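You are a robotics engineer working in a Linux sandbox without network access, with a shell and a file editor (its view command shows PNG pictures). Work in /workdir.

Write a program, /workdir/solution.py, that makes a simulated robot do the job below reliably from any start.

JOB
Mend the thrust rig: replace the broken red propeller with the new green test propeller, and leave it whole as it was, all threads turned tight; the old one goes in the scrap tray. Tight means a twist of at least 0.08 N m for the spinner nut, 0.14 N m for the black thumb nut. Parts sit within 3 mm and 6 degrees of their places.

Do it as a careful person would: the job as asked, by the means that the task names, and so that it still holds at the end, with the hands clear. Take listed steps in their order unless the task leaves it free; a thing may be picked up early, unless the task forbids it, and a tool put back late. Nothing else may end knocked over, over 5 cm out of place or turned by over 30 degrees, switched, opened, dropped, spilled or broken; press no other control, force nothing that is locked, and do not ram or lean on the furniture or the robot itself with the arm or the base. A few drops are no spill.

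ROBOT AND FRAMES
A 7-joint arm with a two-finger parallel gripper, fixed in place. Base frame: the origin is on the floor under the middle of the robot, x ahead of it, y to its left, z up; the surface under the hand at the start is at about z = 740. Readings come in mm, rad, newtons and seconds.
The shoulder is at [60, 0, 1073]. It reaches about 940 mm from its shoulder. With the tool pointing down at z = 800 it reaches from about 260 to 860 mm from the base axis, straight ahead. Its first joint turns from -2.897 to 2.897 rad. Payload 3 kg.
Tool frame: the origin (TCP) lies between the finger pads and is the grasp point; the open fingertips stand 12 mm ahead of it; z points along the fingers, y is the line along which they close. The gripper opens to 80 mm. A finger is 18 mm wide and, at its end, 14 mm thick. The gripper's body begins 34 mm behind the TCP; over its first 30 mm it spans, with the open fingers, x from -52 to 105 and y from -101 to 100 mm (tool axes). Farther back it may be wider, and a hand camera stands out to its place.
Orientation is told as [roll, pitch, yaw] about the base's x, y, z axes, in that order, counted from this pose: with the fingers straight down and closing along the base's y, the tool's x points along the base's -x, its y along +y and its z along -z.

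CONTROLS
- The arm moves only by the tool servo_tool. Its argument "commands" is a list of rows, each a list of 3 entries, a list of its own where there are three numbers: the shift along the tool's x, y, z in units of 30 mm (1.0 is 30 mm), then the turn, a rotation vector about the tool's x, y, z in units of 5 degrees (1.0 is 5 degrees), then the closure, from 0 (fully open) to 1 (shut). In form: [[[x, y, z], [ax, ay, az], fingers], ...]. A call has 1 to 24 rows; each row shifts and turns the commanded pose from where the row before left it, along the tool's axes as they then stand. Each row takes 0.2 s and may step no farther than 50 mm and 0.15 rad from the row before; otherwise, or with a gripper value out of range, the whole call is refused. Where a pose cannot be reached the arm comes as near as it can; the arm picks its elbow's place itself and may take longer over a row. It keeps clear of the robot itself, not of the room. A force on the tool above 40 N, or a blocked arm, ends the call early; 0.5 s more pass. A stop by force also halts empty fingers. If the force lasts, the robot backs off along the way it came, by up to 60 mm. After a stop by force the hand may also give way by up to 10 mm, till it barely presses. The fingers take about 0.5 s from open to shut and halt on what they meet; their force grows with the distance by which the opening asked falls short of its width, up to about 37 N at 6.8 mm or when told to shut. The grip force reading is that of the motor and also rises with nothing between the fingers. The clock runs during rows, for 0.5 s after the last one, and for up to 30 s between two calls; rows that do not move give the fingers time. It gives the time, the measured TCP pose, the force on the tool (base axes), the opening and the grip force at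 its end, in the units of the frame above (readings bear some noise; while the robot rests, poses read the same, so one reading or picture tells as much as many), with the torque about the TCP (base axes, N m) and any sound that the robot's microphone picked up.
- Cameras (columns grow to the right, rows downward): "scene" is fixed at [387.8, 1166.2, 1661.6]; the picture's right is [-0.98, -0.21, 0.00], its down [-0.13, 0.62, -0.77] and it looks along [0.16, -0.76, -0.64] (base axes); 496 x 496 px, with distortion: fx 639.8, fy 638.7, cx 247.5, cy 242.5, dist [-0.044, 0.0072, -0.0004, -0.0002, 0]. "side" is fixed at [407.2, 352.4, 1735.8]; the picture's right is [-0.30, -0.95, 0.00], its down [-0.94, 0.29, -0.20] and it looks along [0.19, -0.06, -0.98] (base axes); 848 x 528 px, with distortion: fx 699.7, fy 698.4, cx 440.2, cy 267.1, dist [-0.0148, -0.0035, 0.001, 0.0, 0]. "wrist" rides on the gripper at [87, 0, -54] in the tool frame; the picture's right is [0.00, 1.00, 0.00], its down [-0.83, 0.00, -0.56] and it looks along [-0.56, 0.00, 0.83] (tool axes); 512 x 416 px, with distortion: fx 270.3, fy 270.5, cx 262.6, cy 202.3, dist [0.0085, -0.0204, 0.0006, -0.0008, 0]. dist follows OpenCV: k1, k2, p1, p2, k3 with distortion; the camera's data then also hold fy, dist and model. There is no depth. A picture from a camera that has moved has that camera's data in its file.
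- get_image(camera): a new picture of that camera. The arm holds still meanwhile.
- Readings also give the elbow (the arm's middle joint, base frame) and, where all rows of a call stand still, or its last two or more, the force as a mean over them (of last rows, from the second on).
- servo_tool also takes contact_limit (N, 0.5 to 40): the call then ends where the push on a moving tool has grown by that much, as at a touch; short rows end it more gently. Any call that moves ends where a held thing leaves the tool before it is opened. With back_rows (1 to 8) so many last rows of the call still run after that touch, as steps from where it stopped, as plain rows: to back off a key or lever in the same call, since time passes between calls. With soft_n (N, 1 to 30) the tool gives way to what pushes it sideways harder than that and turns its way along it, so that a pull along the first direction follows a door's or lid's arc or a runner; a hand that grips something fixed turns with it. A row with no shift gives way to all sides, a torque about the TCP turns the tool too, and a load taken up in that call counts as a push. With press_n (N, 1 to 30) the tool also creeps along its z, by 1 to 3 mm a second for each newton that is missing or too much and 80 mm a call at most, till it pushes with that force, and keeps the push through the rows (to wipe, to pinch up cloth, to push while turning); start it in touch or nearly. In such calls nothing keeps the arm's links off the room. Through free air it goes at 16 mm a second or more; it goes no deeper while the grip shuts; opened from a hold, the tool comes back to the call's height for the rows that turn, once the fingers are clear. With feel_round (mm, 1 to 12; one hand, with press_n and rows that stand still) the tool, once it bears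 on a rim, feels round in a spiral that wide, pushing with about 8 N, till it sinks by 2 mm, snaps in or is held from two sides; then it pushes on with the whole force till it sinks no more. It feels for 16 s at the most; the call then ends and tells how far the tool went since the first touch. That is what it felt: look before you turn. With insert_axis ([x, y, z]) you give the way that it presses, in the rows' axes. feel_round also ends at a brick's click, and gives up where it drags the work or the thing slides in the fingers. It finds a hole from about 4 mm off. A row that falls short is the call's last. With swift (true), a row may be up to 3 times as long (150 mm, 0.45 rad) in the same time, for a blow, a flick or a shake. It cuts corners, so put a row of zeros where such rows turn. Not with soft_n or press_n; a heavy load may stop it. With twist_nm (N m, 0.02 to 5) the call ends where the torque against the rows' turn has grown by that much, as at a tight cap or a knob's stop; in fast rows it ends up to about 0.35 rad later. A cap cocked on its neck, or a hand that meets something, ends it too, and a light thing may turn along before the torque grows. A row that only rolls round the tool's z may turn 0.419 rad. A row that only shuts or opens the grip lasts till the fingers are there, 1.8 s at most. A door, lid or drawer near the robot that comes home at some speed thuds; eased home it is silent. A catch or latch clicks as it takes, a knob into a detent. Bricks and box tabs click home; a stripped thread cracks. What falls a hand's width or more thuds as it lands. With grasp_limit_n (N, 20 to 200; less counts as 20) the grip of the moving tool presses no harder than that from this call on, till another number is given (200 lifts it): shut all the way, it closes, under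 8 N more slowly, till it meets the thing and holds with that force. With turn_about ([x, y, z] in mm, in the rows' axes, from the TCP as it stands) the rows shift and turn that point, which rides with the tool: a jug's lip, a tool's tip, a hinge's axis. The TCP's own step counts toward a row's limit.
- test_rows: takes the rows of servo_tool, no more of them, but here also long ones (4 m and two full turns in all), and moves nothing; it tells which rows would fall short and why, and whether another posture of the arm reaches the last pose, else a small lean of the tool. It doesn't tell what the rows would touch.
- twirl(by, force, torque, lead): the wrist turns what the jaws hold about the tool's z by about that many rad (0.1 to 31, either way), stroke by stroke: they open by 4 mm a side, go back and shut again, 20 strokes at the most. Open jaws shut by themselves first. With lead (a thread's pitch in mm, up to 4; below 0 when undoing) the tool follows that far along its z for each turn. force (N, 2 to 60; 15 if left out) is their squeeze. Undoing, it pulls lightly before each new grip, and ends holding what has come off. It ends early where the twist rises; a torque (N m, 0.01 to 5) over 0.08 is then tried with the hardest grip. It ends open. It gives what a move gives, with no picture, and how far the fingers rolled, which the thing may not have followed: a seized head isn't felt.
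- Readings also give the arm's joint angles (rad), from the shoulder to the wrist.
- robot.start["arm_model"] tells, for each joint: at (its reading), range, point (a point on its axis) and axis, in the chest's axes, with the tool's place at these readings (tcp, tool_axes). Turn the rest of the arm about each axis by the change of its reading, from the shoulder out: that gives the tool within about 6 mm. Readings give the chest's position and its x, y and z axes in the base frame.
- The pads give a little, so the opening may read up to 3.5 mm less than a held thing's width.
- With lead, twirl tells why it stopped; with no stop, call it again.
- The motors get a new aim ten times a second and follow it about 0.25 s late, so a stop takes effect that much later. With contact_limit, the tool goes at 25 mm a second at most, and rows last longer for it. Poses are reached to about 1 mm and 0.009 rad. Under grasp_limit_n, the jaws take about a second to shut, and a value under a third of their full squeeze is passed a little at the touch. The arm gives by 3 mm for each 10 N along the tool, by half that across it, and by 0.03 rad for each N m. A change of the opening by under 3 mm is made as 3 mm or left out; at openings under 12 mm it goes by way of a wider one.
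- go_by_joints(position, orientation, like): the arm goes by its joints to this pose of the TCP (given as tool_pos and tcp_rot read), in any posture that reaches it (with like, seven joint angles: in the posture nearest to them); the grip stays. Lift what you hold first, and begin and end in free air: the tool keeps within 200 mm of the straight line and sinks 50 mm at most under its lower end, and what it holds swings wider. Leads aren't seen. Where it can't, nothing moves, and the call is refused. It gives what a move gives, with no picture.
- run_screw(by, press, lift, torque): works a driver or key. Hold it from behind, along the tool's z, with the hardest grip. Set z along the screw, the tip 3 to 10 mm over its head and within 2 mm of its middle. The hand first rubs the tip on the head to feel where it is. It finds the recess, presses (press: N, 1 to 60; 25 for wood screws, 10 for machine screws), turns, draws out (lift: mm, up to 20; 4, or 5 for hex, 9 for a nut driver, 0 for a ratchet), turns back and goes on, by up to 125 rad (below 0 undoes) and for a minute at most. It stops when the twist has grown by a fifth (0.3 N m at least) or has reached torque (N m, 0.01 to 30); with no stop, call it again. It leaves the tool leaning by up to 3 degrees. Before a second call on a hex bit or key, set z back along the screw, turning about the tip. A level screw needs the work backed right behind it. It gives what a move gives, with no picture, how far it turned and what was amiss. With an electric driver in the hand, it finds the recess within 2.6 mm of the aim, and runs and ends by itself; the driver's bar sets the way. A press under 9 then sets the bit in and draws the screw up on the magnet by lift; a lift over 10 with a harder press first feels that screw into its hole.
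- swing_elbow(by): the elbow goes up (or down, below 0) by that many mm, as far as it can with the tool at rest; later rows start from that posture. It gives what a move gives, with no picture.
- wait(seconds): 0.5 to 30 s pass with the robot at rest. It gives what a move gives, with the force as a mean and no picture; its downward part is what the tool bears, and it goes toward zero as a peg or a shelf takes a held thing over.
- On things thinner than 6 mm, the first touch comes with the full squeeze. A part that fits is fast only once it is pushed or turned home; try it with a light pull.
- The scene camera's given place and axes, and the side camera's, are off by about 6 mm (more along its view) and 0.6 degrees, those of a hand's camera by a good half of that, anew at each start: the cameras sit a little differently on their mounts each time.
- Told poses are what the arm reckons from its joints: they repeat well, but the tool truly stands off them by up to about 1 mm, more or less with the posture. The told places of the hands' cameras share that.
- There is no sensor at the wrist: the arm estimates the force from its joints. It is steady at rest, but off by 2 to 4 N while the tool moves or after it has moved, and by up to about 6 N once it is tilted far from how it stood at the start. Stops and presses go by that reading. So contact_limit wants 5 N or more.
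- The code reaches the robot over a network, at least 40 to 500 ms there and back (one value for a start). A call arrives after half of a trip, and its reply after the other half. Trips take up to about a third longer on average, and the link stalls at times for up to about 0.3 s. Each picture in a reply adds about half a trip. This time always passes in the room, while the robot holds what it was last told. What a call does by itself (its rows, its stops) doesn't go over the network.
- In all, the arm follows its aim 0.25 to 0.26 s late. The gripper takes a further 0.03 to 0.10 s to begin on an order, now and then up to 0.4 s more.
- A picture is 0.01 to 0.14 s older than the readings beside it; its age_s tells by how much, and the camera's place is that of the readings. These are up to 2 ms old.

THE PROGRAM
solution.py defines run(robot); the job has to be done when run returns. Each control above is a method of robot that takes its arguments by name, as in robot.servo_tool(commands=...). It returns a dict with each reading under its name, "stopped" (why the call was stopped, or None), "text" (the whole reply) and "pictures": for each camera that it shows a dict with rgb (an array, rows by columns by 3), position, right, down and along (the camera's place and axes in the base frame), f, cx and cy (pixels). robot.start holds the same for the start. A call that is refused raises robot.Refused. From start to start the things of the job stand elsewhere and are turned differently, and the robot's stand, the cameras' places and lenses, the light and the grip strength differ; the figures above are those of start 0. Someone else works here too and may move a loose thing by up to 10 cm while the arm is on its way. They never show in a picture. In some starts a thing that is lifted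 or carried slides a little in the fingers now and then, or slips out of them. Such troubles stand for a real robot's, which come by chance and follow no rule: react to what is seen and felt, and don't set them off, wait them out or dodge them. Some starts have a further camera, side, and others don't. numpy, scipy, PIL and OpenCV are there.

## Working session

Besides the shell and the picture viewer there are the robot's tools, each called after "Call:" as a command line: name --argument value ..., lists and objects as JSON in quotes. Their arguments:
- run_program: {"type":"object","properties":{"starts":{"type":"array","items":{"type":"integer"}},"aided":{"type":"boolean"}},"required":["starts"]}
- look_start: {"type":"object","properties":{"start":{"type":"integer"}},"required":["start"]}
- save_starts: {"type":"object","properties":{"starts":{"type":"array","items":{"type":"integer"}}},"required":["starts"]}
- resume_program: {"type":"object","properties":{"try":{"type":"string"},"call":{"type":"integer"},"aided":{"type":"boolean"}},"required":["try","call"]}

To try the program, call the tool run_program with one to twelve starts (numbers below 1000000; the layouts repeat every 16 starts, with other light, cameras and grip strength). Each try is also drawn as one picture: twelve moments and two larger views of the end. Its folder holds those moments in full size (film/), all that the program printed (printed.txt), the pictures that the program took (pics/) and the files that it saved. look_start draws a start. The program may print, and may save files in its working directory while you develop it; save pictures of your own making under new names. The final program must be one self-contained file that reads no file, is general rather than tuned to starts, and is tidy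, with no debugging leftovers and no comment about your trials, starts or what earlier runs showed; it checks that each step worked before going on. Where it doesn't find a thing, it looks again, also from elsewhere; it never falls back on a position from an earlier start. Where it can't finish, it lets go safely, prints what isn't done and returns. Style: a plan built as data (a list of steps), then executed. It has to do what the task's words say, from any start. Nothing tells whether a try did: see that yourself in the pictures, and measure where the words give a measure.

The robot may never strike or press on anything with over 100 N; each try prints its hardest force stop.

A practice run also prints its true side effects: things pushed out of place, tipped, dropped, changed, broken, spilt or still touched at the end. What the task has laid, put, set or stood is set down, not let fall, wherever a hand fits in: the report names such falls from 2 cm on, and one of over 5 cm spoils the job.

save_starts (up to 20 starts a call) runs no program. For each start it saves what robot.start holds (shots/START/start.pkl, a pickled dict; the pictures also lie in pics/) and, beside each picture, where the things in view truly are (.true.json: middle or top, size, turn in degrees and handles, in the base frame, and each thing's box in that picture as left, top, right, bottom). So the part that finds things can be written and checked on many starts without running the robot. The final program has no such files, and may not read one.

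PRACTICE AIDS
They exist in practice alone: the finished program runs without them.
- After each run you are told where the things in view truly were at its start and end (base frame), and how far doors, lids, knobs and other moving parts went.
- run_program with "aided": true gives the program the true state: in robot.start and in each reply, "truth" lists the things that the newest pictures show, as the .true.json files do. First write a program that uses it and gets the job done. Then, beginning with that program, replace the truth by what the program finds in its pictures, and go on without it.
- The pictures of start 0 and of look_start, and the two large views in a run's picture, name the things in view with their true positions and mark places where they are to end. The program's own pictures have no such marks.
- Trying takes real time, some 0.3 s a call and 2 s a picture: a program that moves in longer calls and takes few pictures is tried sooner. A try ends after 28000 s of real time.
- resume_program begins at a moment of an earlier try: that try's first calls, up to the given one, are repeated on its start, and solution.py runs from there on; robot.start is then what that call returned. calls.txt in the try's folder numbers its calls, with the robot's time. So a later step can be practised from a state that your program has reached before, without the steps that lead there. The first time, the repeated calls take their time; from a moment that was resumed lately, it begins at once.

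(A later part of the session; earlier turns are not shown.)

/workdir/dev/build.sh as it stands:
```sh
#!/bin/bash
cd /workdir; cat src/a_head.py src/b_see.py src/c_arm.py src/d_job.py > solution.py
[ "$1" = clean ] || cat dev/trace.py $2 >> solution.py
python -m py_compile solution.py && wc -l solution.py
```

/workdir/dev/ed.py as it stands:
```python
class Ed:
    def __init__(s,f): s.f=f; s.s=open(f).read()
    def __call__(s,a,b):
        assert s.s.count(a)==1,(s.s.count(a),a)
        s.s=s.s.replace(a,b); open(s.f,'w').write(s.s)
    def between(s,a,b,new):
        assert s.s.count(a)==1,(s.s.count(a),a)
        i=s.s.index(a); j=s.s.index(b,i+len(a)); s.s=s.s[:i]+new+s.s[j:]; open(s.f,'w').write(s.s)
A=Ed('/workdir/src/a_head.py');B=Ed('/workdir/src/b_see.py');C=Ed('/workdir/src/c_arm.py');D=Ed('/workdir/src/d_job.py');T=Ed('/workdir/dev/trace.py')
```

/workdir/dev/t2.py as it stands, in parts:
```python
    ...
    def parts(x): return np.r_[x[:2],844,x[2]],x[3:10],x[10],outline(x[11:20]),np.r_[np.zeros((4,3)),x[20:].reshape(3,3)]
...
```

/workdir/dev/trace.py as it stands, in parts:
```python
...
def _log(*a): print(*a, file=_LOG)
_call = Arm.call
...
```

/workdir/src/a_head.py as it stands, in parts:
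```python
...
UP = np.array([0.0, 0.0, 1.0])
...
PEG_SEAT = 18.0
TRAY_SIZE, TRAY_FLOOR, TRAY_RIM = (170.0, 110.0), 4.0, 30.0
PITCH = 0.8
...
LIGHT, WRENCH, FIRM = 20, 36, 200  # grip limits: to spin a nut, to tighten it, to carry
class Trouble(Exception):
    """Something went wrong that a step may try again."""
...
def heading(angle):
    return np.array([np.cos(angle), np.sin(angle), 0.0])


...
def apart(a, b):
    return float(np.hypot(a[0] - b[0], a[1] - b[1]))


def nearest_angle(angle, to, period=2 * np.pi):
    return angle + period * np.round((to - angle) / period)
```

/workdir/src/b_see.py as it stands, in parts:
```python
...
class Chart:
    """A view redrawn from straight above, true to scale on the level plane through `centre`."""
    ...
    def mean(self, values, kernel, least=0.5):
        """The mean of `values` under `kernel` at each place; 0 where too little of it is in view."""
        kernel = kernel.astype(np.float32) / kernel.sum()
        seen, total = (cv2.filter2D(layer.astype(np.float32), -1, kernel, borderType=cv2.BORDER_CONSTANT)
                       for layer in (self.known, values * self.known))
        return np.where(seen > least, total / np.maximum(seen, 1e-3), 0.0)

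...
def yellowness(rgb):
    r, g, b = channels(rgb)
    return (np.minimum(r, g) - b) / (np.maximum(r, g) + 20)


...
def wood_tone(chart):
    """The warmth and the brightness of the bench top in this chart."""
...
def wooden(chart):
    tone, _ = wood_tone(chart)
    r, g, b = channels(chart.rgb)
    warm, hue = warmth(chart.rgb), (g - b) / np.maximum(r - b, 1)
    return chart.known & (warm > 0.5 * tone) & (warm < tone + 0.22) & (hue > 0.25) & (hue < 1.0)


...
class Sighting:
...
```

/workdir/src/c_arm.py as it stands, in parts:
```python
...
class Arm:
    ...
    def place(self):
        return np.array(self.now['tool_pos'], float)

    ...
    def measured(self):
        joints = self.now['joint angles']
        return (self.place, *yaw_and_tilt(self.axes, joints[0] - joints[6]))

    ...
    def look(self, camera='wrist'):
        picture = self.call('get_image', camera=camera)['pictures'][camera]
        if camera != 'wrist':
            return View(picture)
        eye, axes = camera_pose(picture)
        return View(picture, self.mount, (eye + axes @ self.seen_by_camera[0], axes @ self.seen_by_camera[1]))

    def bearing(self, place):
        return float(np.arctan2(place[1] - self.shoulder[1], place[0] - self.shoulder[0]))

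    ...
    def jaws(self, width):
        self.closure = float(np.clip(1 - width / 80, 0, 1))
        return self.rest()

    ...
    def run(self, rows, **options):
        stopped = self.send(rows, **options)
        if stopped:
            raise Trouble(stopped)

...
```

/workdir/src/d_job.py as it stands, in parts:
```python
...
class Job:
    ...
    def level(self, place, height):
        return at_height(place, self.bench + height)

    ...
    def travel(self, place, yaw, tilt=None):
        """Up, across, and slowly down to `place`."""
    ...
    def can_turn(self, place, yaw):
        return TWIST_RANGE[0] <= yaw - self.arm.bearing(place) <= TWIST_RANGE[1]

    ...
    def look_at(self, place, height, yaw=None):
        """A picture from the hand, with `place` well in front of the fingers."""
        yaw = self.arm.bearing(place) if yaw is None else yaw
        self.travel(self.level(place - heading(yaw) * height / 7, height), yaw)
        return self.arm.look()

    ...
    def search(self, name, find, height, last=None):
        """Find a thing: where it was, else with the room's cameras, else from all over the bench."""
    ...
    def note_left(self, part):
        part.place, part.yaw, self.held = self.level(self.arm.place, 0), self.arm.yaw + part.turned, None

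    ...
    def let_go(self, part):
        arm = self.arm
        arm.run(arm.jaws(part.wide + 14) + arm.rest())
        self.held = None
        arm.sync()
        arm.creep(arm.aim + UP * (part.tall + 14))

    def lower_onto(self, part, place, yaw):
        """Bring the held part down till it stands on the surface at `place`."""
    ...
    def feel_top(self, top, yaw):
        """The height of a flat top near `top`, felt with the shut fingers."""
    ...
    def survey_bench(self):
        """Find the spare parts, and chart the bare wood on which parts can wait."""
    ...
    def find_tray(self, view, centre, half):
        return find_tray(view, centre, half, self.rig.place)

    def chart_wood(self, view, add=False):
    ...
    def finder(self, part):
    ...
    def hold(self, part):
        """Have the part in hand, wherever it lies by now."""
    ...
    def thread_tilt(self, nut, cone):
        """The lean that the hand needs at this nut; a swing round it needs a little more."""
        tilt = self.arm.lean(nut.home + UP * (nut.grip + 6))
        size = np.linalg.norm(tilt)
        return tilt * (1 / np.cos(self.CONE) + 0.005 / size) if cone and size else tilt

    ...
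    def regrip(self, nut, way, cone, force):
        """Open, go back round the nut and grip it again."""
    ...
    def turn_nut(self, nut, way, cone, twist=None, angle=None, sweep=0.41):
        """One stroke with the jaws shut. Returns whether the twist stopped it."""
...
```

View /workdir/view/a.png

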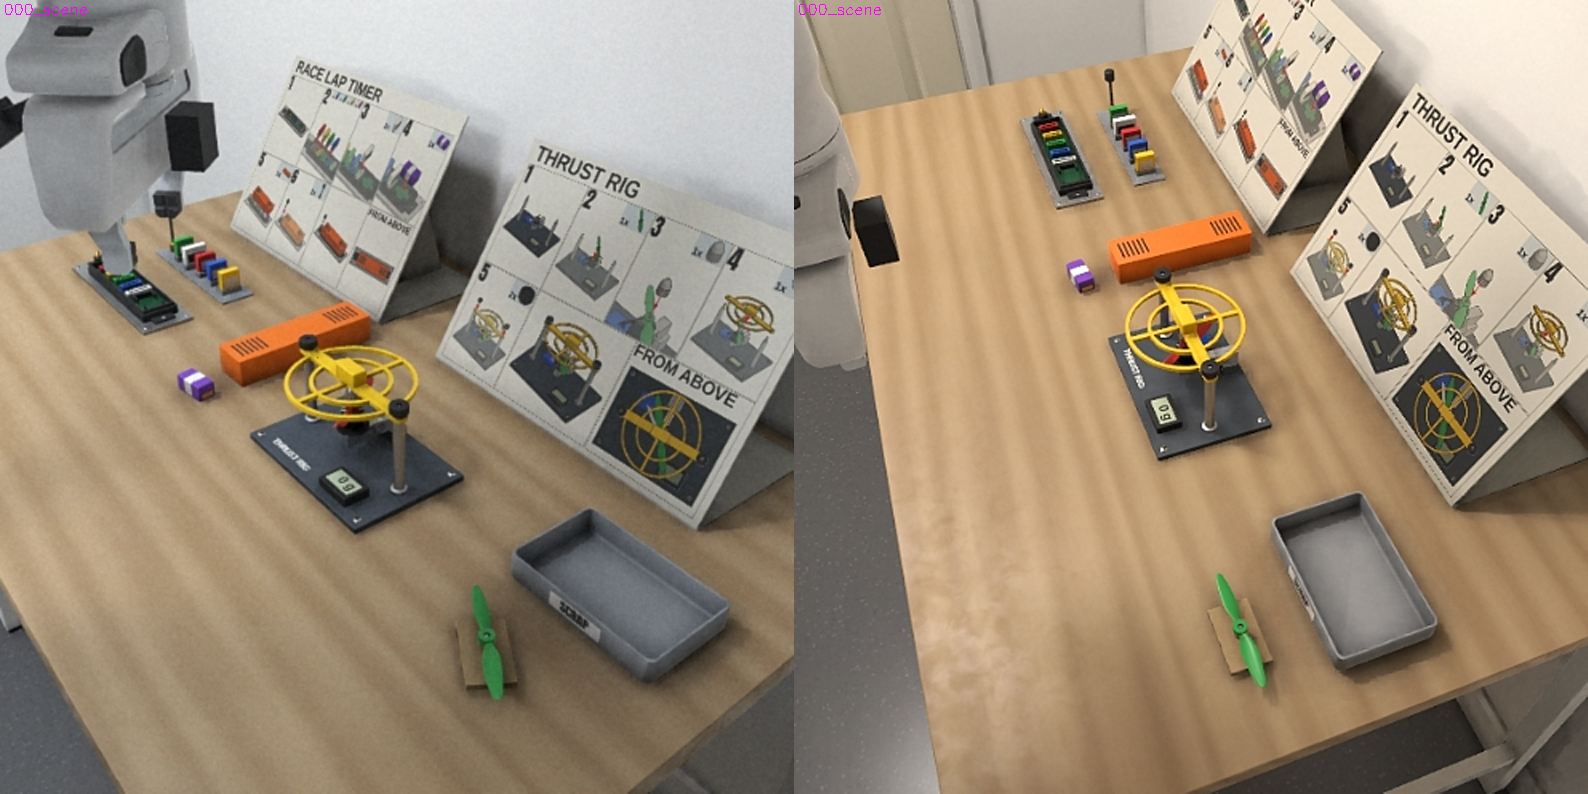

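```bash
cd /workdir; cat > /tmp/e1.py <<'EOF'
exec(open('dev/ed.py').read())
D("""    home: np.ndarray = None        # its foot on the rig
""","""    home: np.ndarray = None        # its foot on the rig
    spot: np.ndarray = None        # the place on the bench that is kept for it
""")
D.between("    def survey_bench(self):","    def find_tray(self, view","""    def survey_bench(self):
        \"\"\"Find the spare parts, chart the bare wood before the rig and keep a spot on it for each part.\"\"\"
        arm, rig, green = self.arm, self.rig, self.parts['green propeller']
        away = nearest_angle(rig.yaw + np.pi / 2, arm.bearing(rig.place), np.pi)
        self.bare = None
        for along in (100, -180):
            self.chart_wood(self.look_at(rig.place + heading(rig.yaw) * along - heading(away) * 240, 320, away), add=True)
        self.bare &= (self.grid - rig.place) @ heading(away) < 0
        green.place = self.search(green.name, self.finder(green), PEG_SEAT + 5).place
        self.tray = self.search('scrap tray', self.find_tray, TRAY_RIM - 8)
        for part in sorted(self.parts.values(), key=lambda one: -one.room):
            if not part.colour:
                part.spot = self.free_spot(part)

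""")
D.between("    def chart_wood(self","    # ------------------------------------------------------------ picking parts up","""    def chart_wood(self, view, add=False):
        chart = Chart(view, self.level(self.rig.place, 0), 520, 4.0)
        wood = ndimage.binary_closing(wooden(chart) & (chart.rgb[..., 0] > 0.45 * wood_tone(chart)[1]))
        if self.bare is None:
            self.grid, self.bare = chart.points, wood
        elif add:
            self.bare |= wood
        else:
            hidden = ndimage.binary_dilation((yellowness(chart.rgb) > 0.45) & (self.held is self.guard), iterations=2)
            self.bare = self.bare & (wood | hidden | ~ndimage.binary_erosion(chart.known, iterations=2))

    def distance(self, place):
        return np.hypot(self.grid[..., 0] - place[0], self.grid[..., 1] - place[1])

    def free_spot(self, part):
        \"\"\"Bare wood in easy reach, clear of the rig, of the edges and of the other parts and their spots.\"\"\"
        room = ndimage.distance_transform_edt(self.bare) * 4.0
        for other in self.parts.values():
            taken = other.spot if other.on_rig or other.place is None else other.place
            if other is not part and taken is not None:
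                room = np.minimum(room, self.distance(taken) - other.room + 15)
        reach, away = self.distance(self.arm.shoulder), self.distance(self.rig.place)
        worth = np.minimum(room - part.room, 25) + 3 * np.minimum(room - part.room, 0) - 0.1 * away
        too_near = away < (190 if part is self.guard else 225)
        worth[(reach < 370) | (reach > 730) | too_near | (room < 0.6 * part.room)] = -np.inf
        if not np.isfinite(worth.max()):
            raise Trouble(f'there is no room for the {part.name}')
        return self.grid[np.unravel_index(np.argmax(worth), worth.shape)]

    def set_aside(self, part):
        \"\"\"Stand the part on its spot, or on another if something has come to lie there.\"\"\"
        arm = self.arm
        self.hold(part)
        for _ in range(3):
            spot = part.spot = self.free_spot(part) if part.spot is None else part.spot
            yaw = arm.yaw if part is self.guard and self.can_turn(spot, arm.yaw) else arm.bearing(spot)
            self.travel(self.level(spot, self.CARRY), yaw)
            before = self.bare
            self.chart_wood(arm.look())
            if part.colour or self.bare[self.distance(spot) < part.room - 15].mean() > 0.97:
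                self.bare = before
                break
            part.spot = None
        part.spot = None
        self.lower_onto(part, spot, yaw)
        part.spot = spot
        self.note_left(part)
        self.let_go(part)

""")
D.between("    def tighten(self, nut):","    # ------------------------------------------------------------ the steps of the plan","""    def pull_up(self, nut, cone):
        \"\"\"Turn the nut with the hardest grip, then try it: does it at once take more than the twist asked?\"\"\"
        self.regrip(nut, 1, cone, WRENCH)
        self.turn_nut(nut, 1, cone, twist=nut.tight + 0.2, angle=0.9, sweep=0.1)
        self.regrip(nut, 1, cone, WRENCH)
        return self.turn_nut(nut, 1, cone, twist=nut.tight + 0.06, angle=0.3, sweep=0.04)

    def tighten(self, nut):
        \"\"\"Run the nut down till it takes its twist, and feel that it sits on its seat.\"\"\"
        arm = self.arm
        leaning = self.thread_tilt(nut, cone=False).any()
        if leaning:
            self.regrip(nut, 1, True, FIRM)
            self.turn_nut(nut, 1, True)
        for _ in range(int(nut.rise / PITCH * 1.2) + 4):
            self.regrip(nut, 1, False, LIGHT if leaning else WRENCH)
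            stopped = self.turn_nut(nut, 1, False, twist=nut.tight + 0.12)
            if nut.rise <= (1.2 if stopped else 0) and self.pull_up(nut, leaning):
                break
        else:
            raise Trouble(f'the {nut.name} does not get tight')
        self.let_go(nut)
        arm.run(arm.jaws(0))
        nut.rise = max(self.feel_top(nut.home + UP * nut.tall, arm.yaw) - nut.home[2] - nut.tall, 0.0)
        if nut.rise > 1.5:
            raise Trouble(f'the {nut.name} stands over its seat')
        nut.rise = 0.0

""")
D("""        arm, guard, rig = self.arm, self.guard, self.rig
        nuts =""","""        arm, guard = self.arm, self.guard
        nuts =""")
EOF
python /tmp/e1.py
cat > dev/x2.py <<'EOF'

_tn = Job.turn_nut
def _tn2(self, nut, way, cone, twist=None, angle=None, sweep=0.41):
    y0 = self.arm.measured()[1]
    out = _tn(self, nut, way, cone, twist, angle, sweep)
    if way > 0 and nut.rise < 1.5:
        r = _call(self.arm, 'get_image', camera='wrist')
        T = [(t['centre'], t['yaw']) for t in r.get('truth', []) if 'nut' in t['name'] and apart(t['centre'], self.arm.place) < 10]
        _log('@ turn', nut.name, 'tw', twist, 'sw', sweep, out, 'rolled %.2f' % (y0 - self.arm.measured()[1]), 'rise %.2f' % nut.rise, 'g', self.arm.now['gripper_force'], T)
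    return out
Job.turn_nut = _tn2
_pu = Job.pull_up
def _pu2(self, nut, cone):
    out = _pu(self, nut, cone)
    if out:
        for tw in (0.14, 0.2, 0.26, 0.32):
            self.regrip(nut, 1, cone, WRENCH); self.turn_nut(nut, 1, cone, twist=tw, angle=0.301, sweep=0.04)
    return out
Job.pull_up = _pu2
EOF
dev/build.sh dev dev/x2.py
```

```text
1378 solution.py
```

Call:
run_program --starts '[26,13,1,8,2,5,6,7,9,11,12,15]' --aided true

```text
start 26: the program ran to its end; ended at 1119 s after 617 calls; force stops 0; side effects: none; picture: runs/016_start26/film.png
truly, at the start (base frame, mm): green test propeller middle [334.0, 398.0, 762.0], turned -70.0 degrees; propeller guard middle [292.0, 663.0, 850.0], turned -45.0 degrees; spinner nut middle [292.0, 663.0, 826.0], turned -45.0 degrees; black thumb nut middle [350.0, 605.0, 850.0], turned -45.0 degrees; black thumb nut middle [234.0, 721.0, 850.0], turned -45.0 degrees; broken red propeller middle [294.0, 674.0, 811.0], turned -100.0 degrees; scrap tray top [566.0, 481.0, 744.0], turned -45.0 degrees; propeller peg middle [334.0, 398.0, 753.0], turned -70.0 degrees; scrap tray middle [566.0, 481.0, 755.0], turned -45.0 degrees
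truly, at the end (base frame, mm): green test propeller middle [292.0, 663.0, 811.0], turned -100.0 degrees; propeller guard middle [292.0, 662.0, 850.0], turned -45.0 degrees; spinner nut middle [292.0, 663.0, 826.0], turned 153.0 degrees; black thumb nut middle [350.0, 605.0, 850.0], turned 118.0 degrees; black thumb nut middle [234.0, 721.0, 850.0], turned 117.0 degrees; broken red propeller middle [550.0, 480.0, 748.0], turned -44.0 degrees; scrap tray top [566.0, 481.0, 744.0], turned -45.0 degrees; propeller peg middle [334.0, 398.0, 753.0], turned -70.0 degrees
The rig is mended.

start 13: the program ran to its end; ended at 1120 s after 640 calls; force stops 0; side effects: none; picture: runs/016_start13/film.png
truly, at the start (base frame, mm): green test propeller middle [513.0, 225.0, 762.0], turned -74.0 degrees; propeller guard middle [675.0, 412.0, 850.0], turned -90.0 degrees; spinner nut middle [675.0, 412.0, 826.0], turned -90.0 degrees; black thumb nut middle [675.0, 330.0, 850.0], turned -90.0 degrees; black thumb nut middle [675.0, 494.0, 850.0], turned -90.0 degrees; broken red propeller middle [684.0, 418.0, 811.0], turned -145.0 degrees; scrap tray top [740.0, 90.0, 744.0], turned -90.0 degrees
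truly, at the end (base frame, mm): green test propeller middle [675.0, 412.0, 811.0], turned -145.0 degrees; propeller guard middle [675.0, 412.0, 850.0], turned -90.0 degrees; spinner nut middle [675.0, 412.0, 826.0], turned 122.0 degrees; black thumb nut middle [675.0, 330.0, 850.0], turned 81.0 degrees; black thumb nut middle [675.0, 494.0, 850.0], turned 75.0 degrees; broken red propeller middle [728.0, 102.0, 748.0], turned -89.0 degrees; scrap tray top [740.0, 90.0, 744.0], turned -90.0 degrees; propeller peg middle [513.0, 225.0, 753.0], turned -74.0 degrees; scrap tray middle [740.0, 90.0, 755.0], turned -90.0 degrees
The rig is mended.

start 1: the program ran to its end; ended at 1251 s after 618 calls; force stops 0; side effects: none; picture: runs/016_start1/film.png
truly, at the start (base frame, mm): green test propeller middle [681.0, 66.0, 762.0], turned -111.0 degrees; propeller guard middle [675.0, 412.0, 850.0], turned -90.0 degrees; spinner nut middle [675.0, 412.0, 826.0], turned -90.0 degrees; black thumb nut middle [675.0, 330.0, 850.0], turned -90.0 degrees; black thumb nut middle [675.0, 494.0, 850.0], turned -90.0 degrees; broken red propeller middle [684.0, 418.0, 811.0], turned -145.0 degrees; scrap tray top [579.0, 241.0, 744.0], turned -177.0 degrees
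truly, at the end (base frame, mm): green test propeller middle [675.0, 412.0, 811.0], turned -145.0 degrees; propeller guard middle [675.0, 412.0, 850.0], turned -90.0 degrees; spinner nut middle [675.0, 412.0, 826.0], turned 120.0 degrees; black thumb nut middle [675.0, 330.0, 850.0], turned 79.0 degrees; black thumb nut middle [675.0, 494.0, 850.0], turned 89.0 degrees; broken red propeller middle [591.0, 233.0, 748.0], turned -176.0 degrees; scrap tray top [579.0, 241.0, 744.0], turned -177.0 degrees; scrap tray middle [579.0, 241.0, 755.0], turned -177.0 degrees; propeller peg middle [681.0, 66.0, 753.0], turned -111.0 degrees
The rig is mended.

start 8: the program ran to its end; ended at 435 s after 231 calls; force stops 0; side effects: none; picture: runs/016_start8/film.png
truly, at the start (base frame, mm): green test propeller middle [593.0, 330.0, 762.0], turned -79.0 degrees; propeller guard middle [433.0, 592.0, 850.0], turned -45.0 degrees; spinner nut middle [433.0, 592.0, 826.0], turned -45.0 degrees; black thumb nut middle [491.0, 534.0, 850.0], turned -45.0 degrees; black thumb nut middle [375.0, 650.0, 850.0], turned -45.0 degrees; broken red propeller middle [435.0, 603.0, 811.0], turned -100.0 degrees; scrap tray top [707.0, 410.0, 744.0], turned -45.0 degrees
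truly, at the end (base frame, mm): green test propeller middle [593.0, 330.0, 762.0], turned -79.0 degrees; propeller guard middle [433.0, 592.0, 850.0], turned -45.0 degrees; spinner nut middle [433.0, 592.0, 826.0], turned -45.0 degrees; black thumb nut middle [408.0, 367.0, 746.0], turned 21.0 degrees; black thumb nut middle [300.0, 630.0, 746.0], turned 150.0 degrees; broken red propeller middle [435.0, 603.0, 811.0], turned -100.0 degrees; scrap tray top [707.0, 410.0, 744.0], turned -45.0 degrees; timer battery middle [219.0, 700.0, 751.0], turned -37.0 degrees; timer cover middle [322.0, 806.0, 758.0], turned 45.0 degrees; yellow receiver card middle [187.0, 962.0, 763.0], turned -45.0 degrees; propeller peg middle [593.0, 330.0, 753.0], turned -79.0 degrees; thrust rig leaflet middle [717.0, 733.0, 873.0], turned -46.0 degrees
take off the far thumb nut: stopped in row 18: the held thing left the tool; the commanded pose is now the measured one
take off the far thumb nut: the far thumb nut does not show clearly
take off the far thumb nut: the far thumb nut does not show clearly
take off the far thumb nut: the far thumb nut does not show clearly
take off the far thumb nut: the far thumb nut does not show clearly
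Stopped at "take off the far thumb nut": 5 tries failed.
Not done: take off the far thumb nut; take off the guard; take off the spinner nut; put the red propeller in the scrap tray; put the green propeller on the shaft; screw the spinner nut on tight; put the guard on its posts; screw the near thumb nut on tight; screw the far thumb nut on tight; check the guard; take the hand clear.

start 2: the program ran to its end; ended at 1326 s after 690 calls; force stops 0; side effects: none; picture: runs/016_start2/film.png
truly, at the start (base frame, mm): green test propeller middle [630.0, 231.0, 762.0], turned -81.0 degrees; propeller guard middle [725.0, 412.0, 850.0], turned -90.0 degrees; spinner nut middle [725.0, 412.0, 826.0], turned -90.0 degrees; black thumb nut middle [725.0, 330.0, 850.0], turned -90.0 degrees; black thumb nut middle [725.0, 494.0, 850.0], turned -90.0 degrees; broken red propeller middle [734.0, 418.0, 811.0], turned -145.0 degrees; scrap tray top [790.0, 90.0, 744.0], turned -90.0 degrees
truly, at the end (base frame, mm): green test propeller middle [725.0, 411.0, 811.0], turned -145.0 degrees; propeller guard middle [725.0, 412.0, 850.0], turned -90.0 degrees; spinner nut middle [725.0, 412.0, 827.0], turned 100.0 degrees; black thumb nut middle [725.0, 330.0, 850.0], turned 4.0 degrees; black thumb nut middle [725.0, 494.0, 855.0], turned -51.0 degrees; broken red propeller middle [783.0, 102.0, 748.0], turned -98.0 degrees; scrap tray top [790.0, 90.0, 744.0], turned -90.0 degrees
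take off the far thumb nut: the far thumb nut slipped from the fingers
put the red propeller in the scrap tray: stopped in row 9: the held thing left the tool; the commanded pose is now the measured one
screw the far thumb nut on tight: the far thumb nut is not to be seen
screw the far thumb nut on tight: the far thumb nut is not to be seen
screw the far thumb nut on tight: the far thumb nut is not to be seen
screw the far thumb nut on tight: the far thumb nut is not to be seen
screw the far thumb nut on tight: the far thumb nut is not to be seen
Stopped at "screw the far thumb nut on tight": 5 tries failed.
Not done: screw the far thumb nut on tight; check the guard; take the hand clear.

start 5: the program ran to its end; ended at 1334 s after 679 calls; force stops 0; side effects: none; picture: runs/016_start5/film.png
truly, at the start (base frame, mm): green test propeller middle [651.0, 120.0, 762.0], turned -92.0 degrees; propeller guard middle [725.0, 412.0, 850.0], turned -90.0 degrees; spinner nut middle [725.0, 412.0, 826.0], turned -90.0 degrees; black thumb nut middle [725.0, 330.0, 850.0], turned -90.0 degrees; black thumb nut middle [725.0, 494.0, 850.0], turned -90.0 degrees; broken red propeller middle [734.0, 418.0, 811.0], turned -145.0 degrees; scrap tray top [790.0, 90.0, 744.0], turned -90.0 degrees; propeller peg middle [651.0, 120.0, 753.0], turned -92.0 degrees
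truly, at the end (base frame, mm): green test propeller middle [726.0, 412.0, 811.0], turned -145.0 degrees; propeller guard middle [725.0, 412.0, 850.0], turned -90.0 degrees; spinner nut middle [725.0, 412.0, 826.0], turned 118.0 degrees; black thumb nut middle [725.0, 330.0, 850.0], turned 80.0 degrees; black thumb nut middle [725.0, 494.0, 850.0], turned -14.0 degrees; broken red propeller middle [781.0, 102.0, 748.0], turned -92.0 degrees; scrap tray top [790.0, 90.0, 744.0], turned -90.0 degrees; propeller peg middle [651.0, 120.0, 753.0], turned -92.0 degrees
The rig is mended.

start 6: the program ran to its end; ended at 1162 s after 640 calls; force stops 0; side effects: none; picture: runs/016_start6/film.png
truly, at the start (base frame, mm): green test propeller middle [661.0, 73.0, 762.0], turned -91.0 degrees; propeller guard middle [725.0, 412.0, 850.0], turned -90.0 degrees; spinner nut middle [725.0, 412.0, 826.0], turned -90.0 degrees; black thumb nut middle [725.0, 330.0, 850.0], turned -90.0 degrees; black thumb nut middle [725.0, 494.0, 850.0], turned -90.0 degrees; broken red propeller middle [734.0, 418.0, 811.0], turned -145.0 degrees; scrap tray top [790.0, 90.0, 744.0], turned -90.0 degrees
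truly, at the end (base frame, mm): green test propeller middle [726.0, 412.0, 811.0], turned -145.0 degrees; propeller guard middle [725.0, 411.0, 850.0], turned -90.0 degrees; spinner nut middle [725.0, 412.0, 826.0], turned 111.0 degrees; black thumb nut middle [725.0, 330.0, 850.0], turned 64.0 degrees; black thumb nut middle [725.0, 494.0, 850.0], turned 31.0 degrees; broken red propeller middle [781.0, 102.0, 748.0], turned -92.0 degrees; scrap tray top [790.0, 90.0, 744.0], turned -90.0 degrees; propeller peg middle [661.0, 73.0, 753.0], turned -91.0 degrees
The rig is mended.

start 7: the program ran to its end; ended at 1213 s after 698 calls; force stops 0; side effects: none; picture: runs/016_start7/film.png
truly, at the start (base frame, mm): green test propeller middle [595.0, 191.0, 762.0], turned -122.0 degrees; propeller guard middle [675.0, 462.0, 850.0], turned -90.0 degrees; spinner nut middle [675.0, 462.0, 826.0], turned -90.0 degrees; black thumb nut middle [675.0, 380.0, 850.0], turned -90.0 degrees; black thumb nut middle [675.0, 544.0, 850.0], turned -90.0 degrees; broken red propeller middle [684.0, 468.0, 811.0], turned -145.0 degrees; scrap tray top [729.0, 216.0, 744.0], turned -102.0 degrees
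truly, at the end (base frame, mm): green test propeller middle [675.0, 461.0, 811.0], turned -145.0 degrees; propeller guard middle [676.0, 462.0, 850.0], turned -90.0 degrees; spinner nut middle [675.0, 462.0, 826.0], turned 113.0 degrees; black thumb nut middle [675.0, 380.0, 850.0], turned 78.0 degrees; black thumb nut middle [675.0, 544.0, 850.0], turned -114.0 degrees; broken red propeller middle [721.0, 229.0, 748.0], turned -101.0 degrees; scrap tray top [729.0, 216.0, 744.0], turned -102.0 degrees; propeller peg middle [595.0, 191.0, 753.0], turned -122.0 degrees; scrap tray middle [729.0, 216.0, 755.0], turned -102.0 degrees
take off the far thumb nut: stopped in row 19: the held thing left the tool; the commanded pose is now the measured one
screw the far thumb nut on tight: stopped in row 7: the held thing left the tool; the commanded pose is now the measured one
The rig is mended.

start 9: the program ran to its end; ended at 1185 s after 651 calls; force stops 0; side effects: none; picture: runs/016_start9/film.png
truly, at the start (base frame, mm): green test propeller middle [499.0, 103.0, 762.0], turned -96.0 degrees; propeller guard middle [625.0, 362.0, 850.0], turned -90.0 degrees; spinner nut middle [625.0, 362.0, 826.0], turned -90.0 degrees; black thumb nut middle [625.0, 280.0, 850.0], turned -90.0 degrees; black thumb nut middle [625.0, 444.0, 850.0], turned -90.0 degrees; broken red propeller middle [634.0, 368.0, 811.0], turned -145.0 degrees; scrap tray top [690.0, 40.0, 744.0], turned -90.0 degrees; propeller peg middle [499.0, 103.0, 753.0], turned -96.0 degrees
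truly, at the end (base frame, mm): green test propeller middle [625.0, 362.0, 811.0], turned -145.0 degrees; propeller guard middle [625.0, 362.0, 850.0], turned -90.0 degrees; spinner nut middle [625.0, 362.0, 826.0], turned 119.0 degrees; black thumb nut middle [625.0, 280.0, 850.0], turned 68.0 degrees; black thumb nut middle [625.0, 444.0, 850.0], turned 85.0 degrees; broken red propeller middle [681.0, 53.0, 748.0], turned -93.0 degrees; scrap tray top [690.0, 40.0, 744.0], turned -90.0 degrees; propeller peg middle [499.0, 103.0, 753.0], turned -96.0 degrees
The rig is mended.

start 11: the program ran to its end; ended at 1318 s after 750 calls; force stops 0; side effects: ts nut0 on the floor; picture: runs/016_start11/film.png
truly, at the start (base frame, mm): green test propeller middle [522.0, 187.0, 762.0], turned -116.0 degrees; propeller guard middle [625.0, 412.0, 850.0], turned -90.0 degrees; spinner nut middle [625.0, 412.0, 826.0], turned -90.0 degrees; black thumb nut middle [625.0, 330.0, 850.0], turned -90.0 degrees; black thumb nut middle [625.0, 494.0, 850.0], turned -90.0 degrees; broken red propeller middle [634.0, 418.0, 811.0], turned -145.0 degrees; scrap tray top [690.0, 90.0, 744.0], turned -90.0 degrees; propeller peg middle [522.0, 187.0, 753.0], turned -116.0 degrees; scrap tray middle [690.0, 90.0, 755.0], turned -90.0 degrees
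truly, at the end (base frame, mm): green test propeller middle [625.0, 411.0, 811.0], turned -145.0 degrees; propeller guard middle [624.0, 411.0, 850.0], turned -90.0 degrees; spinner nut middle [625.0, 412.0, 826.0], turned 111.0 degrees; black thumb nut middle [625.0, 330.0, 850.0], turned 42.0 degrees; broken red propeller middle [680.0, 101.0, 748.0], turned -89.0 degrees; scrap tray top [690.0, 90.0, 744.0], turned -90.0 degrees
take off the far thumb nut: stopped in row 23: the held thing left the tool; the commanded pose is now the measured one
screw the near thumb nut on tight: stopped in row 4: the held thing left the tool; the commanded pose is now the measured one
screw the near thumb nut on tight: stopped in row 4: the held thing left the tool; the commanded pose is now the measured one
screw the far thumb nut on tight: the far thumb nut is not to be seen
screw the far thumb nut on tight: the far thumb nut is not to be seen
screw the far thumb nut on tight: the far thumb nut is not to be seen
screw the far thumb nut on tight: the far thumb nut is not to be seen
screw the far thumb nut on tight: the far thumb nut is not to be seen
Stopped at "screw the far thumb nut on tight": 5 tries failed.
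Not done: screw the far thumb nut on tight; check the guard; take the hand clear.

start 12: the program ran to its end; ended at 1329 s after 690 calls; force stops 0; side effects: none; picture: runs/016_start12/film.png
truly, at the start (base frame, mm): green test propeller middle [573.0, 35.0, 762.0], turned -60.0 degrees; propeller guard middle [675.0, 362.0, 850.0], turned -90.0 degrees; spinner nut middle [675.0, 362.0, 826.0], turned -90.0 degrees; black thumb nut middle [675.0, 280.0, 850.0], turned -90.0 degrees; black thumb nut middle [675.0, 444.0, 850.0], turned -90.0 degrees; broken red propeller middle [684.0, 368.0, 811.0], turned -145.0 degrees; scrap tray top [740.0, 40.0, 744.0], turned -90.0 degrees
truly, at the end (base frame, mm): green test propeller middle [675.0, 362.0, 811.0], turned 35.0 degrees; propeller guard middle [676.0, 362.0, 850.0], turned -90.0 degrees; spinner nut middle [675.0, 362.0, 826.0], turned 118.0 degrees; black thumb nut middle [675.0, 280.0, 850.0], turned 72.0 degrees; black thumb nut middle [675.0, 444.0, 850.0], turned 78.0 degrees; broken red propeller middle [729.0, 52.0, 748.0], turned -88.0 degrees; scrap tray top [740.0, 40.0, 744.0], turned -90.0 degrees; propeller peg middle [573.0, 35.0, 753.0], turned -60.0 degrees
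screw the spinner nut on tight: the spinner nut does not get tight
put the guard on its posts: the jaws did not get the guard
The rig is mended.

start 15: the program ran to its end; ended at 1425 s after 659 calls; force stops 0; side effects: none; picture: runs/016_start15/film.png
truly, at the start (base frame, mm): green test propeller middle [500.0, 397.0, 762.0], turned -36.0 degrees; propeller guard middle [363.0, 663.0, 850.0], turned -45.0 degrees; spinner nut middle [363.0, 663.0, 826.0], turned -45.0 degrees; black thumb nut middle [421.0, 605.0, 850.0], turned -45.0 degrees; black thumb nut middle [305.0, 721.0, 850.0], turned -45.0 degrees; broken red propeller middle [365.0, 674.0, 811.0], turned -100.0 degrees; scrap tray top [636.0, 481.0, 744.0], turned -45.0 degrees; propeller peg middle [500.0, 397.0, 753.0], turned -36.0 degrees
truly, at the end (base frame, mm): green test propeller middle [362.0, 663.0, 811.0], turned -100.0 degrees; propeller guard middle [362.0, 663.0, 850.0], turned -45.0 degrees; spinner nut middle [363.0, 663.0, 826.0], turned 151.0 degrees; black thumb nut middle [421.0, 605.0, 850.0], turned 109.0 degrees; black thumb nut middle [305.0, 721.0, 850.0], turned 115.0 degrees; broken red propeller middle [619.0, 479.0, 748.0], turned -44.0 degrees; scrap tray top [636.0, 481.0, 744.0], turned -45.0 degrees; propeller peg middle [500.0, 397.0, 753.0], turned -36.0 degrees
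screw the near thumb nut on tight: stopped in row 5: the held thing left the tool; the commanded pose is now the measured one
The rig is mended.
```

```bash
cd /workdir; cat > dev/around.sh <<'EOF'
#!/bin/bash
# around.sh run pattern before after width
grep -B$3 -A$4 -E "$2" /workdir/runs/$1/log.txt | sed 's/  */ /g;s/<take_off//;s/<screw_on//;s/Sighting(place=//g;s/, length=0.0, width=0.0//;s/\(\.[0-9][0-9]\)[0-9]\+/\1/g;s/stopped in row/STOP/;s/the force on the tool changed by.*/(contact)/;s/the torque grew.*/(twist)/;s/; the commanded pose is now[^|]*//;s/(.p guard[^)]*),\? \?//' | cut -c1-${5:-190}
EOF
chmod +x dev/around.sh; for s in 8 7 11; do echo == $s; dev/around.sh 016_start$s '!!!!.*left the tool' 11 2; done
```

```text
== 8
 131 265.5 grip<shut_on<regrip grasp=200 [375.7 649.5 862.2] y-0.73 [-0.1 0.2] F [ 0.6 1.2 -0.3] Tz -0.01 op 19.3 g 41.0 
 132 268.8 turn_nut<_tn2<unscrew [375.3 649.5 863. ] y4.58 [ 0. -0.] F [ 0. -0.9 -0.7] Tz -0.15 op 19.3 g 41.0 
 = turn_nut False
 133 270.5 comes_free<unscrew [375.1 649.7 866.6] y4.58 [ 0. -0.] F [-0.1 -0.6 0.2] Tz -0.13 op 19.3 g 40.9 
 = comes_free True
 134 270.5 v021 look<unscrew wrist [('spinner n', [433, 592, 826], -45, 0), ('black thu', [375, 650, 860], -135, 0), ('broken re', [435, 603, 811], -100, 0)]
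 135 272.4 lift<unscrew conta=11 [375.5 649.6 876.9] y4.58 [ 0. -0.] F [-0.1 -0.5 -0.7] Tz 0.05 op 19.3 g 40.7 
 136 272.4 v022 look<unscrew wrist [('spinner n', [433, 592, 826], -45, 0), ('black thu', [375, 650, 870], -135, 0), ('broken re', [435, 603, 811], -100, 0)]
 137 273.8 grip<shut_on<unscrew grasp=200 [375.5 649.6 876.8] y4.58 [ 0. -0.] F [-0.1 -0.5 -0.9] Tz 0.05 op 19.3 g 40.6 
 138 275.1 rise<travel<set_aside [375. 649.6 905.1] y4.58 [ 0. -0.] F [-0.8 -0.9 -1.1] Tz -0.09 op 19.3 g 41.6 
 139 279.3 travel<set_aside [294.9 631.7 905.6] y3.05 [0. 0.1] F [-1.2 -1.2 0.5] Tz 0.11 op 0.0 g 31.8 heard: thud | STOP 18: the held thing left the tool
!!!! take off the far thumb nut: STOP 18: the held thing left the tool
 140 279.3 v023 look wrist [('black thu', [300, 630, 746], 150, 0)]
 141 280.8 recover [294.9 631.7 905.5] y3.05 [0. 0.1] F [-0.7 -1.1 0.3] Tz 0.14 op 30.0 g 0.0 
== 7
 133 262.9 grip<shut_on<regrip grasp=20 [674.6 542.8 865.3] y-1.13 [ 3.4 -3.7] F [ 1.6 0.1 -0.3] Tz -0.01 op 19.8 g 17.8 
 134 266.6 turn_nut<_tn2<unscrew [674.2 542.5 866.2] y4.16 [ 3.1 -3.8] F [ 0.1 -0.8 -0.6] Tz -0.01 op 19.5 g 18.4 
 = turn_nut False
 135 268.2 comes_free<unscrew [674.4 543. 869.8] y4.16 [ 3.2 -3.8] F [ 0.3 -0.3 -0.5] Tz -0.10 op 19.5 g 18.4 
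 = comes_free True
 136 268.2 v021 look<unscrew wrist [('spinner n', [675, 462, 826], -90, 0), ('black thu', [676, 544, 861], -159, 4), ('broken re', [684, 468, 811], -145, 0)]
 137 270.0 lift<unscrew conta=11 [674.5 543. 880.1] y4.16 [ 3.2 -3.8] F [1.3 0.4 0.2] Tz -0.14 op 19.5 g 18.5 
 138 270.0 v022 look<unscrew wrist [('spinner n', [675, 462, 826], -90, 0), ('black thu', [676, 544, 871], -159, 4), ('broken re', [684, 468, 811], -145, 0)]
 139 271.1 grip<shut_on<unscrew grasp=200 [674.6 542.9 880. ] y4.16 [ 3.1 -3.8] F [ 1.5 0.4 -0.1] Tz -0.13 op 19.2 g 46.1 
 140 272.3 rise<travel<set_aside [674. 543.8 907. ] y4.16 [ 3.2 -3.8] F [ 0.2 -0.6 -0.7] Tz -0.07 op 19.2 g 46.1 
 141 276.8 travel<set_aside [549.5 581.7 906.1] y2.48 [ 1.8 -1.9] F [ 0.2 -0.1 0.2] Tz 0.06 op 0.0 g 32.8 heard: thud | STOP 19: the held thing left the tool
!!!! take off the far thumb nut: STOP 19: the held thing left the tool
 142 276.8 v023 look wrist 
 143 278.1 recover [549.3 581.8 906. ] y2.49 [ 1.8 -1.7] F [0.5 0.2 0.5] Tz -0.01 op 30.0 g 0.2 
--
 550 1005.3 pick_nut<hold<start_thread [442.6 617. 756.6] y1.96 [5. 2.3] F [ 1.5 -1.9 0. ] Tz 0.05 op 25.8 g 0.1 
 551 1006.7 settle<pick_nut<hold [441.8 617.7 756.3] y1.97 [5.7 2.4] F [ 0.9 -0.7 -0.1] Tz -0.05 op 25.8 g 0.0 
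 552 1008.1 settle<pick_nut<hold [442.1 616.6 756.7] y1.96 [5.3 1.9] F [ 0.9 -0.4 0.8] Tz 0.06 op 25.8 g 0.1 
 553 1009.5 settle<pick_nut<hold [442. 616.8 756.9] y1.97 [5.4 2.1] F [-0.2 -0.2 -0.2] Tz -0.04 op 25.8 g 0.0 
 554 1010.9 settle<pick_nut<hold [442.1 616.9 756.4] y1.97 [5.4 2.7] F [-0.6 -0.6 1.5] Tz -0.07 op 25.8 g 0.1 
 555 1012.1 grip<shut_on<pick_nut grasp=200 [442.1 616.9 756.4] y1.97 [5.4 2.7] F [-0.6 -0.7 1.4] Tz -0.06 op 19.2 g 45.8 
 556 1012.1 v091 look<pick_nut<hold wrist [('black thu', [442, 618, 746], -65, 0)]
 557 1013.8 lift<pick_nut<hold conta=11 [441.9 617.4 766. ] y1.97 [5.4 2.7] F [0.4 0. 0.4] Tz -0.11 op 19.2 g 45.8 
 558 1013.8 v092 look<pick_nut<hold wrist [('black thu', [442, 619, 756], -65, 0)]
 559 1016.5 rise<travel<start_thread [442. 617.8 905.9] y1.97 [5.4 2.8] F [ 0.9 -1.1 0.2] Tz 0.06 op 19.2 g 45.6 
 560 1018.7 travel<start_thread [593.3 568.6 905.4] y1.45 [ 5.5 -0.7] F [ 0.9 0.4 -0.8] Tz -0.06 op 0.0 g 35.4 heard: thud | STOP 7: the held thing left the tool
!!!! screw the far thumb nut on tight: STOP 7: the held thing left the tool
 561 1018.7 v093 look wrist [('black thu', [549, 589, 746], -90, 0)]
 562 1020.0 recover [593.1 568.5 905.3] y1.45 [ 5.4 -0.8] F [ 0.7 0.2 -0.8] Tz -0.02 op 30.0 g 0.1 
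== 11
 132 253.1 grip<shut_on<regrip grasp=200 [625.2 493.5 862.3] y-1.13 [-0.2 0.1] F [ 3.2 -1.3 -2.9] Tz -0.06 op 20.0 g 40.6 
 133 256.3 turn_nut<_tn2<unscrew [625. 492.8 863.8] y4.17 [ 0. -0.2] F [ 0.1 -0.8 -1.3] Tz -0.08 op 20.0 g 39.8 
 = turn_nut False
 134 257.9 comes_free<unscrew [624.9 493. 867.4] y4.17 [-0. -0.] F [-0.5 -1.7 -3. ] Tz -0.05 op 20.0 g 40.0 
 = comes_free True
 135 257.9 v021 look<unscrew wrist [('spinner n', [625, 412, 826], -90, 0), ('black thu', [625, 493, 860], -179, 0), ('broken re', [634, 418, 811], -145, 0)]
 136 259.8 lift<unscrew conta=11 [624.7 492.8 877. ] y4.17 [ 0.1 -0.1] F [-0.3 -2.4 -2.3] Tz -0.14 op 20.0 g 40.1 
 137 259.8 v022 look<unscrew wrist [('spinner n', [625, 412, 826], -90, 0), ('black thu', [625, 493, 869], -179, 0), ('broken re', [634, 418, 811], -145, 0)]
 138 260.9 grip<shut_on<unscrew grasp=200 [624.7 492.8 876.7] y4.17 [-0. -0.] F [-0.2 -2.4 -2.3] Tz -0.14 op 20.0 g 39.7 
 139 262.1 rise<travel<set_aside [624.9 492.3 905.2] y4.17 [ 0.1 -0.1] F [-1.4 -0.4 -3. ] Tz -0.08 op 20.0 g 39.8 
 140 267.3 travel<set_aside [484.4 344.1 905.4] y1.99 [-0.1 -0.4] F [ 0.9 -1.6 -2.1] Tz -0.10 op 0.0 g 28.2 heard: thud | STOP 23: the held thing left the tool
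!!!! take off the far thumb nut: STOP 23: the held thing left the tool
 141 267.3 v023 look wrist [('black thu', [495, 355, 746], 26, 0)]
 142 268.7 recover [484.6 344. 905.3] y1.99 [-0.1 -0.4] F [ 1.2 -1.9 -2.1] Tz -0.15 op 30.0 g 0.1 
--
 461 834.6 creep<pick_nut<hold conta=12 [445.7 657.6 754.4] y0.40 [0.2 0.3] F [ 2.5 -1.7 -2.1] Tz 0.01 op 44.2 g 0.0 
 462 836.0 settle<pick_nut<hold [446.3 656.9 754.2] y0.39 [ 0.4 -0.2] F [ 1.1 -1.4 -2.2] Tz 0.04 op 44.2 g 0.0 
 463 838.2 grip<shut_on<pick_nut grasp=20 [446.2 656.7 754.2] y0.39 [-0.1 -0.4] F [ 0.8 -1. -2.6] Tz -0.06 op 20.3 g 19.2 
 464 840.2 pick_nut<hold<start_thread [446.4 657.1 754. ] y1.96 [ 0.3 -0.3] F [ 0.2 -1.7 -3.1] Tz -0.03 op 36.3 g 0.0 
 465 842.0 grip<shut_on<pick_nut grasp=20 [446.2 657.2 754.1] y1.96 [ 0.3 -0.3] F [ 0.2 -1.7 -3.1] Tz -0.01 op 19.7 g 19.7 
 466 843.0 grip<shut_on<pick_nut grasp=200 [446.3 657.2 754.1] y1.96 [ 0.3 -0.3] F [ 0.2 -1.7 -3. ] Tz -0.01 op 19.5 g 39.8 
 467 843.0 v086 look<pick_nut<hold wrist [('black thu', [446, 657, 746], 8, 0)]
 468 844.8 lift<pick_nut<hold conta=11 [446.4 656.6 763.9] y1.96 [ 0.3 -0.3] F [ 0.9 -1.8 -2.6] Tz -0.13 op 19.5 g 40.2 
 469 844.8 v087 look<pick_nut<hold wrist [('black thu', [447, 657, 756], 8, 0)]
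 470 847.6 rise<travel<start_thread [447.1 655.8 906.3] y1.96 [ 0.3 -0.3] F [ 0.5 -3.3 -2.9] Tz -0.04 op 19.5 g 40.0 
 471 848.9 travel<start_thread [457. 636.6 906.1] y2.08 [ 0. -0.] F [ 0.6 -1. -4.4] Tz 0.02 op 0.0 g 31.0 heard: thud | STOP 4: the held thing left the tool
!!!! screw the near thumb nut on tight: STOP 4: the held thing left the tool
 472 848.9 v088 look wrist [('timer bat', [550, 640, 751], -82, 0)]
 473 850.2 recover [457.1 636.6 905.8] y2.08 [ 0.1 -0.1] F [ 0.7 -1. -4.4] Tz -0.03 op 30.0 g 0.0 heard: thud, thud
--
 486 875.2 creep<pick_nut<hold conta=12 [397.9 251.4 754.1] y0.00 [0.2 0.2] F [ 0.7 -2.9 -0.9] Tz -0.02 op 44.0 g 0.1 
 487 876.6 settle<pick_nut<hold [397.8 250.4 754.7] y-0.00 [-0.1 0. ] F [-0.2 -2.9 -1.4] Tz -0.01 op 44.0 g 0.2 
 488 878.6 grip<shut_on<pick_nut grasp=20 [397.9 250.2 754.1] y-0.00 [-0.1 0. ] F [-0.7 -3.1 -1.9] Tz -0.05 op 19.6 g 19.1 
 489 880.6 pick_nut<hold<start_thread [397.9 250.1 753.9] y1.57 [-0.1 -0.1] F [-0.8 -1.4 -1.6] Tz 0.07 op 35.6 g 0.1 
 490 882.2 grip<shut_on<pick_nut grasp=20 [397.9 250.1 753.9] y1.57 [-0.1 -0.1] F [-0.8 -1.4 -1.6] Tz 0.07 op 20.4 g 18.9 
 491 883.2 grip<shut_on<pick_nut grasp=200 [397.9 250.1 753.9] y1.57 [-0.1 -0.1] F [-0.8 -1.4 -1.6] Tz 0.07 op 20.2 g 38.7 
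 492 883.2 v095 look<pick_nut<hold wrist [('black thu', [398, 250, 746], 0, 1)]
 493 885.0 lift<pick_nut<hold conta=11 [397.7 250.3 764.4] y1.57 [-0.1 -0.1] F [-1.2 -1.4 -2. ] Tz -0.05 op 20.2 g 38.3 
 494 885.0 v096 look<pick_nut<hold wrist [('black thu', [398, 250, 756], 0, 1)]
 495 887.7 rise<travel<start_thread [398.6 250.6 905.8] y1.57 [-0.1 -0.1] F [ 0. -1.1 -2.1] Tz -0.15 op 20.2 g 38.5 
 496 888.9 travel<start_thread [407.9 254.2 905.7] y1.67 [-0.2 -0.1] F [ 0.3 -1.5 -1.9] Tz -0.05 op 0.0 g 28.1 heard: thud | STOP 4: the held thing left the tool
!!!! screw the near thumb nut on tight: STOP 4: the held thing left the tool
 497 888.9 v097 look wrist [('black thu', [402, 251, 747], -57, 0)]
 498 890.3 recover [408. 253.9 905.5] y1.67 [-0.2 -0.1] F [ 0.6 -1.7 -2. ] Tz -0.07 op 30.0 g 0.0 
```

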